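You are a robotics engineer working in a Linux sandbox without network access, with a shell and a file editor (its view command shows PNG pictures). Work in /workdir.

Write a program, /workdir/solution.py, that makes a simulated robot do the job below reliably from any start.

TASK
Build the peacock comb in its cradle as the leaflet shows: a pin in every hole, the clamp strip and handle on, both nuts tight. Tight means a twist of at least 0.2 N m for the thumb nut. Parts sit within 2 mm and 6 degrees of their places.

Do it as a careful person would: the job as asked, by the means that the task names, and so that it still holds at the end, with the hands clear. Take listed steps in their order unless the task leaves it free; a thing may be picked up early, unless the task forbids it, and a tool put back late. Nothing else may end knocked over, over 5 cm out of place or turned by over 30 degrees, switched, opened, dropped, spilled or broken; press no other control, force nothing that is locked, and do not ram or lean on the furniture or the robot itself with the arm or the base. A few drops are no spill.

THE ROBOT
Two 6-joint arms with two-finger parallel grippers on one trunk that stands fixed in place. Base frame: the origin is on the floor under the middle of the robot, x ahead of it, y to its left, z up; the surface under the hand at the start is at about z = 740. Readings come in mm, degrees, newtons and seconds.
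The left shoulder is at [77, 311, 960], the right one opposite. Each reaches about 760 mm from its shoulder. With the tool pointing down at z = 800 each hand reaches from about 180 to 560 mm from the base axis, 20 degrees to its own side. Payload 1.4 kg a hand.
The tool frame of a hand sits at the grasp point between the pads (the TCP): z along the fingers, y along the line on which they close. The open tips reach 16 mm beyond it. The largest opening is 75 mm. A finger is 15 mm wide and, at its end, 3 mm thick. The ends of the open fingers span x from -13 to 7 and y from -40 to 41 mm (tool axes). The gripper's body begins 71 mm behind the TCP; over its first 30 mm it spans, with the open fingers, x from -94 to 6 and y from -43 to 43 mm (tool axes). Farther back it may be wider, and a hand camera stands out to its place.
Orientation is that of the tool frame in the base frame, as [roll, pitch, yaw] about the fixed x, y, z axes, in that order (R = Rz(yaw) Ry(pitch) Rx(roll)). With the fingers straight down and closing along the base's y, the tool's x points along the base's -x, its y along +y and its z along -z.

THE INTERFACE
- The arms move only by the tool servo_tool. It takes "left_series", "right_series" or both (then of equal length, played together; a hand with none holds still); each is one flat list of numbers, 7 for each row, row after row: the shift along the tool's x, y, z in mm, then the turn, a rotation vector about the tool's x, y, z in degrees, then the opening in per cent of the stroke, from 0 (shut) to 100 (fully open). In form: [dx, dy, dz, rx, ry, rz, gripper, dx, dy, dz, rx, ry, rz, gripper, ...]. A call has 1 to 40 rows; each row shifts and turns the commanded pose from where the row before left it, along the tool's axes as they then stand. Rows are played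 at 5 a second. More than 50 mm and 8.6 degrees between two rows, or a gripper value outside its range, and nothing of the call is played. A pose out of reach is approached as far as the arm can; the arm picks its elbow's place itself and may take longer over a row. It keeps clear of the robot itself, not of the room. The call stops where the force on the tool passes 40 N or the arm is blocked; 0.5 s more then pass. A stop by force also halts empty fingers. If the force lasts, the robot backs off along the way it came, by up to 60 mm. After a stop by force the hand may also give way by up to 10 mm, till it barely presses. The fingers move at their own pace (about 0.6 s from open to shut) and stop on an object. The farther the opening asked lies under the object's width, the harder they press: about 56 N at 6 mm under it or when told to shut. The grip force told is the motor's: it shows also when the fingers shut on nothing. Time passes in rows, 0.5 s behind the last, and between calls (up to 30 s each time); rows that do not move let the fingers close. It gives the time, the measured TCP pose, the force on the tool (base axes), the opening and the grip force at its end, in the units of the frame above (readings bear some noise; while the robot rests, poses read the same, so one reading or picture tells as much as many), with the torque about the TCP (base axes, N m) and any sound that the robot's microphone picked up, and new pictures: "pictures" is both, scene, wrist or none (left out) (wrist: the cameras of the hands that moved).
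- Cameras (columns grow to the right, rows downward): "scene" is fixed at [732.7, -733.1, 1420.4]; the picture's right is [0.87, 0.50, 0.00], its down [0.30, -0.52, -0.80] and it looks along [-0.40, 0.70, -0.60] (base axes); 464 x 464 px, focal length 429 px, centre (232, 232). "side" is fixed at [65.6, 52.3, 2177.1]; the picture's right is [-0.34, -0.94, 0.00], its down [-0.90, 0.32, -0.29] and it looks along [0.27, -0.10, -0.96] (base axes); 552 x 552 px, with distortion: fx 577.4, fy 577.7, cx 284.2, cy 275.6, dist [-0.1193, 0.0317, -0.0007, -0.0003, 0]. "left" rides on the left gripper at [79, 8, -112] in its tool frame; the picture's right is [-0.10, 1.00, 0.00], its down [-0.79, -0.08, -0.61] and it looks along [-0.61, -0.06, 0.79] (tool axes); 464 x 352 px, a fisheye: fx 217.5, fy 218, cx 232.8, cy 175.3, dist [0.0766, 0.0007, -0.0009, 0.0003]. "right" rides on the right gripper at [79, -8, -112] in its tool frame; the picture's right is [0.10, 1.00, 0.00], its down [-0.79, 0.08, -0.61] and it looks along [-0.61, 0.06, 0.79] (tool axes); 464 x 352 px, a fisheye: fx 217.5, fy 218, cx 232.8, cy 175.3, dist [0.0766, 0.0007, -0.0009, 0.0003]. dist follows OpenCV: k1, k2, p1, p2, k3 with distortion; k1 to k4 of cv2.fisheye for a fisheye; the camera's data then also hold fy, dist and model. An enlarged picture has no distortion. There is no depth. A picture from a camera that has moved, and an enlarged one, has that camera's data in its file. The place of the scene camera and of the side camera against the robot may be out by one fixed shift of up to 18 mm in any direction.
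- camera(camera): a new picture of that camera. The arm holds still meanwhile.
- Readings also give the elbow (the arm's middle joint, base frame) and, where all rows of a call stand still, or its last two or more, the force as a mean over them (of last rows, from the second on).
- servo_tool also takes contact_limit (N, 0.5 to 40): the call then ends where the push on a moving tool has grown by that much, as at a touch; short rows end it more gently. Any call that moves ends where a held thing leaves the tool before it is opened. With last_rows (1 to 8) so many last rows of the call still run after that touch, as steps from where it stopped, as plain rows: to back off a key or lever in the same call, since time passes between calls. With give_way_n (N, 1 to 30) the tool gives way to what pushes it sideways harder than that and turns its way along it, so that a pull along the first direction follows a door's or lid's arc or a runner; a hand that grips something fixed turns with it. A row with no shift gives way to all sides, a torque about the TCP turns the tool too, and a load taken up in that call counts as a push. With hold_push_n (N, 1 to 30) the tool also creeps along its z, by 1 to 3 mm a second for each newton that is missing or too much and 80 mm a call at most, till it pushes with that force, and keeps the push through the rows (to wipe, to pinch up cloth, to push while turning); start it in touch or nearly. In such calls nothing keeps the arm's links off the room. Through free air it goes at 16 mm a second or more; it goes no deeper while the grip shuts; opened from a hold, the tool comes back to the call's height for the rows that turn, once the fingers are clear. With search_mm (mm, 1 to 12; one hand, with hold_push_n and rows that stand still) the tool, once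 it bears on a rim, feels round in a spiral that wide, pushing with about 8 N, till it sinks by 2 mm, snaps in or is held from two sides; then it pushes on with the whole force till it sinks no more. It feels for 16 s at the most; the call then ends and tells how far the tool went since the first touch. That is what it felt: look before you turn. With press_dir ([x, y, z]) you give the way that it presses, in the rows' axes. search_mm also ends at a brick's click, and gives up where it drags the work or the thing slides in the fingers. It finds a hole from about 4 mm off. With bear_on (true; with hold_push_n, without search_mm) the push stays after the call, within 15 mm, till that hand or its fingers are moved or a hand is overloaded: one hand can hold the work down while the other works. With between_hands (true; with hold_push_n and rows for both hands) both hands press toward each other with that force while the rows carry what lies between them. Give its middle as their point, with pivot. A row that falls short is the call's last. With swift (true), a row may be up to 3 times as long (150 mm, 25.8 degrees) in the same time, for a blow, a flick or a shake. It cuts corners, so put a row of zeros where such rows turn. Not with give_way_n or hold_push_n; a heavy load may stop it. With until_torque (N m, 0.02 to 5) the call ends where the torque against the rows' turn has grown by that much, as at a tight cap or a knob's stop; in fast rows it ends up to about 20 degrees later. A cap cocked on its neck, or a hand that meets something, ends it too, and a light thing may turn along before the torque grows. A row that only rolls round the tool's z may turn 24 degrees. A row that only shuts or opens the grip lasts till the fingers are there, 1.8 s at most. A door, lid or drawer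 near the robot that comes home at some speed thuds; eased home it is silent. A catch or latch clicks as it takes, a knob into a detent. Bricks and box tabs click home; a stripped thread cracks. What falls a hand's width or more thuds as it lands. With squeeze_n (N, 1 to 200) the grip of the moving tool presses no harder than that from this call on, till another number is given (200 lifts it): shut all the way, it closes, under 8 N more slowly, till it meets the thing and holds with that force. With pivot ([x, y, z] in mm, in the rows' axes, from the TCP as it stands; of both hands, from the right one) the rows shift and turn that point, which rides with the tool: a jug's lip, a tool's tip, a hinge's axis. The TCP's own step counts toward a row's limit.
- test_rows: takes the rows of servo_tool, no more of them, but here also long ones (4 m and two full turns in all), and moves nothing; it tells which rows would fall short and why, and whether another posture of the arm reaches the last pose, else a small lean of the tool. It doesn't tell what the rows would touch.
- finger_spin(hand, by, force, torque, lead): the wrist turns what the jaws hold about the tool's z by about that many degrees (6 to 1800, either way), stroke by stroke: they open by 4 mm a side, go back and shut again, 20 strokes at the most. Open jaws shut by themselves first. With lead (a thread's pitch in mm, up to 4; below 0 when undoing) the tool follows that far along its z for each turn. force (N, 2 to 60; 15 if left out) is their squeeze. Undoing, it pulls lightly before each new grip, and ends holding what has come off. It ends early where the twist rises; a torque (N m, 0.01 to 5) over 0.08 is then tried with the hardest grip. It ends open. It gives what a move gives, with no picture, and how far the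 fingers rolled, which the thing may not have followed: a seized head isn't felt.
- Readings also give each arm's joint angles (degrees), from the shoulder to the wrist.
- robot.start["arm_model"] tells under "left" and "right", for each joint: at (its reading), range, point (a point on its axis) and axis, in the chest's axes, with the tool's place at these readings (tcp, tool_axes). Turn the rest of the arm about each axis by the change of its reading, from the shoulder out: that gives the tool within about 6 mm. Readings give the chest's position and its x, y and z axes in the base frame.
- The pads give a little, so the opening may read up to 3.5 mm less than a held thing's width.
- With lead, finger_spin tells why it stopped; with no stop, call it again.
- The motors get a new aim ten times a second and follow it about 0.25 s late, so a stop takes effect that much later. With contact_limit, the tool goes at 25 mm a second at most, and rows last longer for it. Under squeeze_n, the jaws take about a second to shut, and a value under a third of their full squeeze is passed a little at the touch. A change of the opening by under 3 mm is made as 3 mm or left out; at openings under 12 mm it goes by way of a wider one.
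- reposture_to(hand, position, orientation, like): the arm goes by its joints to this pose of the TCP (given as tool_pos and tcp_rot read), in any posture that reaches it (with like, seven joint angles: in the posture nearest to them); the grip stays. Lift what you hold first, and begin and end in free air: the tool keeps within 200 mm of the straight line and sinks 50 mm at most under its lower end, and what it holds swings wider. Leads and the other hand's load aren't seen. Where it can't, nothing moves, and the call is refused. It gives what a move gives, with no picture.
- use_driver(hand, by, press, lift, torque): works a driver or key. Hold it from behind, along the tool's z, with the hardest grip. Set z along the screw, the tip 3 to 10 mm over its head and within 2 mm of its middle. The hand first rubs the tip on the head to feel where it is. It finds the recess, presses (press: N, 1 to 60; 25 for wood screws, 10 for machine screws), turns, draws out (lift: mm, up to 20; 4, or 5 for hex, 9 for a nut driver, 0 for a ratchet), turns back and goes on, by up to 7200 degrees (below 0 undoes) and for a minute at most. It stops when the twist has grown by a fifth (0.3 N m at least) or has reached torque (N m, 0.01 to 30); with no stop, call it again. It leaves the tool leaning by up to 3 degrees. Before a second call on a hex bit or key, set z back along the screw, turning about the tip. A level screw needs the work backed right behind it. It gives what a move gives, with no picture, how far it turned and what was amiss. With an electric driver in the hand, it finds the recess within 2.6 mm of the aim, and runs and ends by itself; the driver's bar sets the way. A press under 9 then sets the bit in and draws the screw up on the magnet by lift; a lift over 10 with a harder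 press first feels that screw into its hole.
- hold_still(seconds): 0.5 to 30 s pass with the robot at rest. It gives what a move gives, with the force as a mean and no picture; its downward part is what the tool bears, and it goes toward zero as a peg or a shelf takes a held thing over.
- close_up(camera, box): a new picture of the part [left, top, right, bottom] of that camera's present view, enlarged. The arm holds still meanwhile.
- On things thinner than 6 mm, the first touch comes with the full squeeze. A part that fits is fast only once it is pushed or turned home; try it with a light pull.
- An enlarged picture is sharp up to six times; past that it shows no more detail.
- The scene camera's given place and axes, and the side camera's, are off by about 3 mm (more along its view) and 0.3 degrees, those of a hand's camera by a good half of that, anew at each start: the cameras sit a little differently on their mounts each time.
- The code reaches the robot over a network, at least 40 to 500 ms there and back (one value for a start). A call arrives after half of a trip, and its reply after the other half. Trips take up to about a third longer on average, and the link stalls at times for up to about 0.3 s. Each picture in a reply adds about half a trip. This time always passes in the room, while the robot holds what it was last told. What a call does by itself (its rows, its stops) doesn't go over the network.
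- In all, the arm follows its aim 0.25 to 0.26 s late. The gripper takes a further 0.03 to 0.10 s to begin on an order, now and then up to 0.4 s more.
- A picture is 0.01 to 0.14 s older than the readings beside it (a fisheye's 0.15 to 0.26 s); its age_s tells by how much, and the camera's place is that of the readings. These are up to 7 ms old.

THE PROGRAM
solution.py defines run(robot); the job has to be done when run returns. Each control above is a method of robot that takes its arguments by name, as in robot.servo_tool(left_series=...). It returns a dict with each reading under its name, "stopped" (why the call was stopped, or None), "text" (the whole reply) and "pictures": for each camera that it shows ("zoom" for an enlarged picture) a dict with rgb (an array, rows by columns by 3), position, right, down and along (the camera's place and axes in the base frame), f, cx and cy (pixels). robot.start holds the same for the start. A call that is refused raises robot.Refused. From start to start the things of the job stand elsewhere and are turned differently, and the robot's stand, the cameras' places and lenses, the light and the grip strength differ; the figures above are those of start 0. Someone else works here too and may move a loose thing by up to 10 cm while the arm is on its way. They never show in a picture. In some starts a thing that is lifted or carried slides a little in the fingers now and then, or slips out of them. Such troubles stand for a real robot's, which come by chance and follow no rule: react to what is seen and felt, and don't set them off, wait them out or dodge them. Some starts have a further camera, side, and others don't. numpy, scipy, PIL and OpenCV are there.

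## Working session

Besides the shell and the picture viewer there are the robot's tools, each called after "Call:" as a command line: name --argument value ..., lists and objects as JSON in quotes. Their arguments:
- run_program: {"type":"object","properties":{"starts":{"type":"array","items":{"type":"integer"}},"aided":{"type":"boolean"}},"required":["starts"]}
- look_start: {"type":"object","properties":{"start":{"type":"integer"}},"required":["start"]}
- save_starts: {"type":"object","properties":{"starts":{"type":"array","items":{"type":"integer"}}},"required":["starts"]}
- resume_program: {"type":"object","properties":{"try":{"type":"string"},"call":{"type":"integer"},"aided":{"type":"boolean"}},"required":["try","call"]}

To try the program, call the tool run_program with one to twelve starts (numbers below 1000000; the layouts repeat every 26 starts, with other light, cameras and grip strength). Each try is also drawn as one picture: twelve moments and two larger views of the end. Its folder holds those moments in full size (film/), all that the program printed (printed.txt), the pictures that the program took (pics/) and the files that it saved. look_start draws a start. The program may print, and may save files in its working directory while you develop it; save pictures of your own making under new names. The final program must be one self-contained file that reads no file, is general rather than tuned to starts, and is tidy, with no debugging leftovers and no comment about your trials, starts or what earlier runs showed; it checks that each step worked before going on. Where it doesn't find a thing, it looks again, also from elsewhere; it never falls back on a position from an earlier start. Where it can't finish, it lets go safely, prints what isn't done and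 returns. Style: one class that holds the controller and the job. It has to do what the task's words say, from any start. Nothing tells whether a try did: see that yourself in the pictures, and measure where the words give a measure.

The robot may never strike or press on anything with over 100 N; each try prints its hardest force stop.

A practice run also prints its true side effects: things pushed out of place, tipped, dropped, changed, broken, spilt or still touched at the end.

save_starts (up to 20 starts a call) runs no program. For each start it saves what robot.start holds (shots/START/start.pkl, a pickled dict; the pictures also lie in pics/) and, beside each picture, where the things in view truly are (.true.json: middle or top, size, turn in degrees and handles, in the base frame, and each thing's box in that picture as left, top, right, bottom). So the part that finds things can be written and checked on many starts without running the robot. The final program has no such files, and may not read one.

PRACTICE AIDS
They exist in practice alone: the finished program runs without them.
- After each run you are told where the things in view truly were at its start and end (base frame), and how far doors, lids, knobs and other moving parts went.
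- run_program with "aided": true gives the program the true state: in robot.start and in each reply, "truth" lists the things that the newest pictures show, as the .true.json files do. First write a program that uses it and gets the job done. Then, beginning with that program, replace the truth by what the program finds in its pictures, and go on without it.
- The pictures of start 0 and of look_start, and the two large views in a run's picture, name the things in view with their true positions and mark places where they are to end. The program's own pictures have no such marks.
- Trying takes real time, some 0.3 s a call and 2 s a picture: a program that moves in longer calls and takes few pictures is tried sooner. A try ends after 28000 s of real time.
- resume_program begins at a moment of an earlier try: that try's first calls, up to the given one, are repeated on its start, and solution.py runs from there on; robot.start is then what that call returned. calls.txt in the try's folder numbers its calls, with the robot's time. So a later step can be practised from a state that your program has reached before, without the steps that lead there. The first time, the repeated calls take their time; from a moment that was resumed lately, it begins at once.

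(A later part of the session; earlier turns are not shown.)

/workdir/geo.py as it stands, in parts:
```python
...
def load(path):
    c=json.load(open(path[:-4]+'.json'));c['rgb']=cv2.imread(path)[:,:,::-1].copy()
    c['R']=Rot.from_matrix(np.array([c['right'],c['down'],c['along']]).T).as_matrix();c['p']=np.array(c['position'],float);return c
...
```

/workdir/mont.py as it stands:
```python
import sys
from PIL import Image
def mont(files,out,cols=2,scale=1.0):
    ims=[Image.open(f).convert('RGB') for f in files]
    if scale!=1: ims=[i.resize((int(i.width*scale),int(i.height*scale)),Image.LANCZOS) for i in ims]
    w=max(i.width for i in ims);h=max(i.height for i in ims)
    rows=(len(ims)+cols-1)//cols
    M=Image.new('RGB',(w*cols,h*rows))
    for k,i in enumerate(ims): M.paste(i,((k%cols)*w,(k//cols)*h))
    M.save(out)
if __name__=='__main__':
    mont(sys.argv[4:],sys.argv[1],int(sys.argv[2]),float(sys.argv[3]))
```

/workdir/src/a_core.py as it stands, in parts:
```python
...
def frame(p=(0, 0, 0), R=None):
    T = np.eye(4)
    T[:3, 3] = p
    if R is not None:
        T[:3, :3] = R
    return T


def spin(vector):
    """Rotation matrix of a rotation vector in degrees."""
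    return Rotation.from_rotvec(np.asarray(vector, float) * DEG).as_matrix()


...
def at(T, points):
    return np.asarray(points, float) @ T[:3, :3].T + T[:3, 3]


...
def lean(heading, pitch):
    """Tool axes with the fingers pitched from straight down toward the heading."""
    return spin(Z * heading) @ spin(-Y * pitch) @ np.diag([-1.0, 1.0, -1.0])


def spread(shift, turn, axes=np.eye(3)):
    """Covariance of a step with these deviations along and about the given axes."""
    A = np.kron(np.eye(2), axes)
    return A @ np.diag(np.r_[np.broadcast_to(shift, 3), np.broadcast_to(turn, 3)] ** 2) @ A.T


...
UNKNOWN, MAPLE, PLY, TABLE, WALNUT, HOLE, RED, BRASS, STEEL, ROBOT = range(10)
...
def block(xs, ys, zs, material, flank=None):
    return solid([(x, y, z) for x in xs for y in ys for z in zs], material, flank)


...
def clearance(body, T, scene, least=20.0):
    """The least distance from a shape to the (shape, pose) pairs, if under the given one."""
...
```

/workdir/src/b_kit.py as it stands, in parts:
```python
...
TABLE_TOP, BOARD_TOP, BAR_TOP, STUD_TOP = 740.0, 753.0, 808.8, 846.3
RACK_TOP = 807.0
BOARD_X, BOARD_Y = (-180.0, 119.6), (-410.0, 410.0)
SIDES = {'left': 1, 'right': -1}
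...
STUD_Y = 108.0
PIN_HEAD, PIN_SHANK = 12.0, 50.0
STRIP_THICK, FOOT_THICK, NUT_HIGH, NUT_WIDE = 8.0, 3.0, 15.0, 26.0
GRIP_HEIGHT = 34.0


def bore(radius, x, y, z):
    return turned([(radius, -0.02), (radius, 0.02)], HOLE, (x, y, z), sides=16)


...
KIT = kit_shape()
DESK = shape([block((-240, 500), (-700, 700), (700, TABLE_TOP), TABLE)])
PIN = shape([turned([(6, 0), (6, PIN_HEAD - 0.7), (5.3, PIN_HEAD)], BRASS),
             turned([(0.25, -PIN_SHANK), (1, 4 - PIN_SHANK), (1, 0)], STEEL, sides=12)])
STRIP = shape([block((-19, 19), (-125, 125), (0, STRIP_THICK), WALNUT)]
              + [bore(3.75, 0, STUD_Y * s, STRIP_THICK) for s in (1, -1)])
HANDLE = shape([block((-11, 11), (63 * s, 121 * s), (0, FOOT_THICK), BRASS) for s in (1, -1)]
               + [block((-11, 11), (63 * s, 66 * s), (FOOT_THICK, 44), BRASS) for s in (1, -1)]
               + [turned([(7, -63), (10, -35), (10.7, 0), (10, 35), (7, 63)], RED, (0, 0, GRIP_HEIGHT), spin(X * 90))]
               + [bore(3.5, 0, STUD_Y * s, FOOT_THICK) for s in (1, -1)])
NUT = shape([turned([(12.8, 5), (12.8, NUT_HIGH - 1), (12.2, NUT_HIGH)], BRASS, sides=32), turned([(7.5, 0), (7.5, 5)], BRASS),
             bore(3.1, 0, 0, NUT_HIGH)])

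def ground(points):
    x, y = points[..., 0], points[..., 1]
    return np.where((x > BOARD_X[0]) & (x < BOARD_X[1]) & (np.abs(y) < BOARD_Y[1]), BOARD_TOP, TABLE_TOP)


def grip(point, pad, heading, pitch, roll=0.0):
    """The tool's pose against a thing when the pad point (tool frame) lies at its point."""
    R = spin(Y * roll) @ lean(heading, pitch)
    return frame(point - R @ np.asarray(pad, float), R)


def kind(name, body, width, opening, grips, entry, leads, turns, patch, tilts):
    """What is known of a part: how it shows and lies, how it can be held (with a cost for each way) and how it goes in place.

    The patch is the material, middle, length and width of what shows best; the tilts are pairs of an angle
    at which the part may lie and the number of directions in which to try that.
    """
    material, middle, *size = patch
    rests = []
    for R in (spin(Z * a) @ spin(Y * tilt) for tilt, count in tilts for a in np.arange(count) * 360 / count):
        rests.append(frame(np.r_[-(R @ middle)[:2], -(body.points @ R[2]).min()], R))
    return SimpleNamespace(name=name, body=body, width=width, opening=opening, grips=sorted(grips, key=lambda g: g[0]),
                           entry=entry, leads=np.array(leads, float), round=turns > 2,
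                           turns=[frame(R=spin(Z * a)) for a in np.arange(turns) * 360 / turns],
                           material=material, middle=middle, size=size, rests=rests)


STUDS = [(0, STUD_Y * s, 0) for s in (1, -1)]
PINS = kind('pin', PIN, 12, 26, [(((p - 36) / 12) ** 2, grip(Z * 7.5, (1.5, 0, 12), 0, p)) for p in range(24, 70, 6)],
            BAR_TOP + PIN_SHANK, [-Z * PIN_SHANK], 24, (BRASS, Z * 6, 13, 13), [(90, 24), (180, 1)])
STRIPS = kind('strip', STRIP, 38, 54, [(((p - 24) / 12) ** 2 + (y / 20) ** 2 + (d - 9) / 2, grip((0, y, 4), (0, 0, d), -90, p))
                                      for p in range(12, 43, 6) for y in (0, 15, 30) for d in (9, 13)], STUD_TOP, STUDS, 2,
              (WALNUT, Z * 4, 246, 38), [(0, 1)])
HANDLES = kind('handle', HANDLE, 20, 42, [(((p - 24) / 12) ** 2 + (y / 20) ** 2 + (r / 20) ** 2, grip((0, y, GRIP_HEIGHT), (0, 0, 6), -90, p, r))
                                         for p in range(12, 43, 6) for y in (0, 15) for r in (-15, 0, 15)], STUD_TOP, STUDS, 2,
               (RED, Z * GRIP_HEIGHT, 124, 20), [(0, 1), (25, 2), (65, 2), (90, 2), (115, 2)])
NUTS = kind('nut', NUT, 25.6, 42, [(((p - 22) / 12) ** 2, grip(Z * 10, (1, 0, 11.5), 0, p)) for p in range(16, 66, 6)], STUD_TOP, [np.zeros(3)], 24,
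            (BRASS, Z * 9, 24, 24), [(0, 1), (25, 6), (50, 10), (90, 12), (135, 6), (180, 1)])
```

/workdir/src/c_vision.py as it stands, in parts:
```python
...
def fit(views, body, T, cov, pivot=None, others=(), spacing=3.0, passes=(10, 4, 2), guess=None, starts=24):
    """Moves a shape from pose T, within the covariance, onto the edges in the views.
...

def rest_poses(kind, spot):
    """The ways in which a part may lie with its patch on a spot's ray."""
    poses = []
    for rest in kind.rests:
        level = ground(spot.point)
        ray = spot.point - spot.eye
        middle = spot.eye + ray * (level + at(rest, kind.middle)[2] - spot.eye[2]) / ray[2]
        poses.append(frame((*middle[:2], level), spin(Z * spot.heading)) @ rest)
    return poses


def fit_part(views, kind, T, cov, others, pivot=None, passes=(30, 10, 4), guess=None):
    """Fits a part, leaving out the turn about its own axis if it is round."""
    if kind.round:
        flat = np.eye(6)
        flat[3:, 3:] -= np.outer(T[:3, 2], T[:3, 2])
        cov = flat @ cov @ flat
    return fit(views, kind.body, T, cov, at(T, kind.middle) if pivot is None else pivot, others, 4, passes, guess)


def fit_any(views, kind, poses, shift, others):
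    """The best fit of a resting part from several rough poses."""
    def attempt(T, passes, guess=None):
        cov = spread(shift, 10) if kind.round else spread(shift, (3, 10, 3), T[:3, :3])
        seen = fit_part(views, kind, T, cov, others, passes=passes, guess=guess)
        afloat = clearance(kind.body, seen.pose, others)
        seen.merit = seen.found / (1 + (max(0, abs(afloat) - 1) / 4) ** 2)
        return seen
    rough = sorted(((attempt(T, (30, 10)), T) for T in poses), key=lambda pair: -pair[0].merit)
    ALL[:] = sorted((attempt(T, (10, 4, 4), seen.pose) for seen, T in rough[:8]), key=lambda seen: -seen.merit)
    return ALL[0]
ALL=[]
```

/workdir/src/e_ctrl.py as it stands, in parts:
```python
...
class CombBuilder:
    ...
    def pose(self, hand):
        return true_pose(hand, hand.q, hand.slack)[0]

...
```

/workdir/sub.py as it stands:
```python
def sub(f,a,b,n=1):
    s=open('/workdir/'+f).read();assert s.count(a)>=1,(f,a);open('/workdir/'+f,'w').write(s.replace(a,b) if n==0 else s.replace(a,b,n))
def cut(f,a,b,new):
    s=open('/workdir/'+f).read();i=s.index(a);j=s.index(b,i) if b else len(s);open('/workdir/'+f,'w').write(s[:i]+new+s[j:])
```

```bash
cd /workdir; mkdir -p old/src_025; cp src/*.py old/src_025/; python3 - <<'E'
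from sub import *
# ---- kit
cut('src/b_kit.py','''


def ground(points):''',None,'''

def ground(points):
    x, y = points[..., 0], points[..., 1]
    return np.where((x > BOARD_X[0]) & (x < BOARD_X[1]) & (np.abs(y) < BOARD_Y[1]), BOARD_TOP, TABLE_TOP)


def grip(point, pad, heading, pitch, roll=0.0):
    """The tool's pose against a thing when the pad point (tool frame) lies at its point."""
    R = spin(Y * roll) @ lean(heading, pitch)
    return frame(point - R @ np.asarray(pad, float), R)


def tilted(*tilts):
    """Turns of a part, from pairs of a tilt and the number of directions in which it is wanted."""
    return [spin(Z * a) @ spin(Y * tilt) for tilt, count in tilts for a in np.arange(count) * 360 / count]


def lying(kind, R, place):
    """The pose of a part, turned so, with its middle over a place and its lowest point level with it."""
    return frame(place - np.r_[(R @ kind.middle)[:2], (kind.body.points @ R[2]).min()], R)


# What is known of each kind of part.
#   material, middle, size: the patch that shows best     rests: how it may be found lying
#   width, opening: the jaws on it and round it           turns: the turns that leave it the same
#   grips, spare_grips: holds with their costs, for putting it in place and for laying it down anew
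#   lays, leeway: how to lay it down (the last resort second), and tilts from which it falls that way
#   entry, leads: its height when it meets the comb, and the points that meet it
STUDS = np.array([(0, STUD_Y * s, 0) for s in (1, -1)])
ENDWISE, ALL_ROUND = tilted((0, 2)), tilted((0, 24))
PAD = np.array([1, 0, 11.5])
PINS = SimpleNamespace(
    name='pin', body=PIN, material=BRASS, middle=Z * 6, size=(13, 13), rests=tilted((84, 24), (180, 1)),
    width=12, opening=26, turns=ALL_ROUND, round=True, entry=BAR_TOP + PIN_SHANK, leads=np.array([-Z * PIN_SHANK]),
    grips=[(((p - 36) / 12) ** 2, grip(Z * 7.5, (1.5, 0, 12), 0, p)) for p in range(24, 73, 6)],
    spare_grips=[(0, grip(Z * 6.5, (1.5, 0, 12), 0, p)) for p in range(-165, 181, 15)],
    lays=(tilted((84, 12)), []), leeway=(0, 15, -15, 30, -30))
STRIPS = SimpleNamespace(
    name='clamp strip', body=STRIP, material=WALNUT, middle=Z * 4, size=(246, 38), rests=tilted((0, 1)),
    width=38, opening=54, turns=ENDWISE, round=False, entry=STUD_TOP, leads=STUDS,
    grips=[(((p - 24) / 12) ** 2 + (y / 20) ** 2 + (d - 9) / 2, grip((0, y, 4), (0, 0, d), -90, p))
           for p in range(12, 49, 6) for y in (0, 15, 30) for d in (9, 13, 15)],
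    spare_grips=[((y / 20) ** 2 + (d - 9) / 2, grip((0, y, 4), (0, 0, d), -90, p))
                 for p in range(-12, 49, 12) for y in (-40, 0, 40) for d in (9, 13, 15)],
    lays=([spin(Z * a) for a in (-15, 0, 15)], []), leeway=(0,))
HANDLES = SimpleNamespace(
    name='handle', body=HANDLE, material=RED, middle=Z * GRIP_HEIGHT, size=(124, 20),
    rests=tilted((0, 1), (25, 2), (65, 2), (90, 2), (115, 2)),
    width=20, opening=38, turns=ENDWISE, round=False, entry=STUD_TOP, leads=STUDS,
    grips=[(((p - 24) / 12) ** 2 + (y / 20) ** 2 + (r / 20) ** 2, grip((0, y, GRIP_HEIGHT), (0, 0, 6), -90, p, r))
           for p in range(12, 49, 6) for y in (0, 15) for r in (-30, -15, 0, 15, 30)],
    spare_grips=[((d - 6) / 4 + (p / 30) ** 2, grip(Z * GRIP_HEIGHT, (0, 0, d), -90, p, r))
                 for p in (-12, 0, 15, 30) for r in range(-140, 141, 10) for d in (6, 11)],
    lays=([spin(Z * a) for a in (-20, 0, 20)], tilted((90, 2))), leeway=(0, 6, -6, 12, -12))
NUTS = SimpleNamespace(
    name='thumb nut', body=NUT, material=BRASS, middle=Z * 9, size=(24, 24),
    rests=tilted((0, 1), (25, 6), (50, 10), (90, 12), (135, 6), (180, 1)),
    width=25.6, opening=42, turns=ALL_ROUND, round=True, entry=STUD_TOP, leads=np.zeros((1, 3)),
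    grips=[(((p - 22) / 12) ** 2, grip(Z * 10, PAD, 0, p)) for p in range(16, 66, 6)],
    spare_grips=[(d / 2, grip(Z * 10, PAD + Z * d, 0, p)) for p in range(-176, 180, 8) for d in (0, 2.5)],
    lays=(tilted((0, 1)), tilted((90, 4))), leeway=(0, 8, -8, 16, -16, 24, -24))
''')
sub('src/b_kit.py','''GRIP_HEIGHT = 34.0
''','''GRIP_HEIGHT = 34.0
STRIP_SEAT = BAR_TOP + PIN_HEAD
HANDLE_SEAT = STRIP_SEAT + STRIP_THICK
NUT_SEAT = HANDLE_SEAT + FOOT_THICK
THREAD_TOP, THREAD_PITCH = 838.0, 1.0
''')
sub('src/b_kit.py','''BOARD_X, BOARD_Y = (-180.0, 119.6), (-410.0, 410.0)''','''BOARD_X, BOARD_Y, TABLE_EDGE = (-180.0, 119.6), (-410.0, 410.0), -240.0''')
sub('src/b_kit.py','block((-240, 500)','block((TABLE_EDGE, 500)')
cut('src/c_vision.py','def rest_poses(',None,'''def rest_poses(kind, spot):
    """The ways in which a part may lie with its patch on a spot's ray."""
    poses, level, ray = [], ground(spot.point), spot.point - spot.eye
    for R in spin(Z * spot.heading) @ kind.rests:
        middle = spot.eye + ray * (at(lying(kind, R, Z * level), kind.middle)[2] - spot.eye[2]) / ray[2]
        poses.append(lying(kind, R, np.r_[middle[:2], level]))
    return poses


def fit_part(views, kind, T, cov, others, pivot=None, passes=(30, 10, 4), guess=None):
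    """Fits a part, leaving out the turn about its own axis if it is round."""
    if kind.round:
        flat = np.eye(6)
        flat[3:, 3:] -= np.outer(T[:3, 2], T[:3, 2])
        cov = flat @ cov @ flat
    return fit(views, kind.body, T, cov, at(T, kind.middle) if pivot is None else pivot, others, 4, passes, guess)


def fit_any(views, kind, poses, others):
    """The best fit of a resting part from several rough poses; its merit falls if it seems to float."""
    def attempt(T, passes, guess=None):
        cov = spread((4, 4, 3), 10) if kind.round else spread(6, (3, 10, 3), T[:3, :3])
        seen = fit_part(views, kind, T, cov, others, passes=passes, guess=guess)
        afloat = max(0, abs(clearance(kind.body, seen.pose, others)) - 1)
        seen.merit = seen.found / (1 + (afloat / 4) ** 2) * (0.92 + 0.08 * seen.pose[2, 2])
        return seen
    rough = sorted(((attempt(T, (30, 10)), T) for T in poses), key=lambda pair: -pair[0].merit)
    return max((attempt(T, (10, 4, 4), seen.pose) for seen, T in rough[:8]), key=lambda seen: seen.merit)


''')
E
sed -n 60,66p src/b_kit.py; python3 - <<'E'
import pickle,json,glob
for f in sorted(glob.glob('/workdir/shots/1/pics/*true.json'))[:1]:
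    for t in json.load(open(f)) if isinstance(json.load(open(f)),list) else json.load(open(f))['things']: print(t)
E
```

```text
DESK = shape([block((TABLE_EDGE, 500), (-700, 700), (700, TABLE_TOP), TABLE)])
PIN = shape([turned([(6, 0), (6, PIN_HEAD - 0.7), (5.3, PIN_HEAD)], BRASS),
             turned([(0.25, -PIN_SHANK), (1, 4 - PIN_SHANK), (1, 0)], STEEL, sides=12)])
STRIP = shape([block((-19, 19), (-125, 125), (0, STRIP_THICK), WALNUT)]
              + [bore(3.75, 0, STUD_Y * s, STRIP_THICK) for s in (1, -1)])
HANDLE = shape([block((-11, 11), (63 * s, 121 * s), (0, FOOT_THICK), BRASS) for s in (1, -1)]
               + [block((-11, 11), (63 * s, 66 * s), (FOOT_THICK, 44), BRASS) for s in (1, -1)]
{'name': 'comb pin', 'centre': [531.0, 180.0, 788.0], 'size': [12.0, 12.0, 62.0], 'yaw': -90.0, 'tilt': 0, 'foot_top_z': [757.0, 819.0]}
{'name': 'comb pin', 'centre': [531.0, 222.0, 788.0], 'size': [12.0, 12.0, 62.0], 'yaw': -90.0, 'tilt': 0, 'foot_top_z': [757.0, 819.0]}
{'name': 'comb pin', 'centre': [531.0, 264.0, 788.0], 'size': [12.0, 12.0, 62.0], 'yaw': -90.0, 'tilt': 0, 'foot_top_z': [757.0, 819.0]}
{'name': 'comb pin', 'centre': [531.0, 306.0, 788.0], 'size': [12.0, 12.0, 62.0], 'yaw': -90.0, 'tilt': 0, 'foot_top_z': [757.0, 819.0]}
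{'name': 'comb pin', 'centre': [531.0, -220.0, 788.0], 'size': [12.0, 12.0, 62.0], 'yaw': -90.0, 'tilt': 0, 'foot_top_z': [757.0, 819.0], 'box': [16, 212, 22, 218]}
{'name': 'comb pin', 'centre': [531.0, -262.0, 788.0], 'size': [12.0, 12.0, 62.0], 'yaw': -90.0, 'tilt': 0, 'foot_top_z': [757.0, 819.0], 'box': [8, 200, 23, 219]}
{'name': 'comb pin', 'centre': [531.0, -304.0, 788.0], 'size': [12.0, 12.0, 62.0], 'yaw': -90.0, 'tilt': 0, 'foot_top_z': [757.0, 819.0], 'box': [1, 201, 16, 219]}
{'name': 'comb pin', 'centre': [531.0, -346.0, 788.0], 'size': [12.0, 12.0, 62.0], 'yaw': -90.0, 'tilt': 0, 'foot_top_z': [757.0, 819.0], 'box': [-5, 201, 10, 218]}
{'name': 'clamp strip', 'centre': [406.0, 180.0, 765.0], 'size': [250.0, 38.0, 8.0], 'yaw': -90.0, 'tilt': 0, 'foot_top_z': [761.0, 769.0], 'box': [65, 142, 169, 170]}
{'name': 'comb handle', 'centre': [450.0, -450.0, 760.0], 'size': [242.0, 22.0, 44.0], 'yaw': -8.0, 'tilt': 118, 'foot_top_z': [740.0, 780.0], 'box': [-38, 155, -2, 214]}
{'name': 'thumb nut', 'centre': [336.0, 202.0, 760.0], 'size': [26.0, 26.0, 15.0], 'yaw': 86.0, 'tilt': 0, 'foot_top_z': [753.0, 768.0], 'box': [102, 118, 117, 133]}
{'name': 'thumb nut', 'centre': [495.0, -203.0, 760.0], 'size': [26.0, 26.0, 15.0], 'yaw': -40.0, 'tilt': 0, 'foot_top_z': [753.0, 768.0], 'box': [21, 190, 29, 199]}
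```

```bash
cd /workdir; python3 mont.py tmp/a.png 2 1.3 shots/1/pics/000_scene.png shots/5/pics/000_scene.png; ls shots/1/pics
```

```text
000_left.json
000_left.png
000_left.true.json
000_right.json
000_right.png
000_right.true.json
000_scene.json
000_scene.png
000_scene.true.json
000_side.json
000_side.png
000_side.true.json
```

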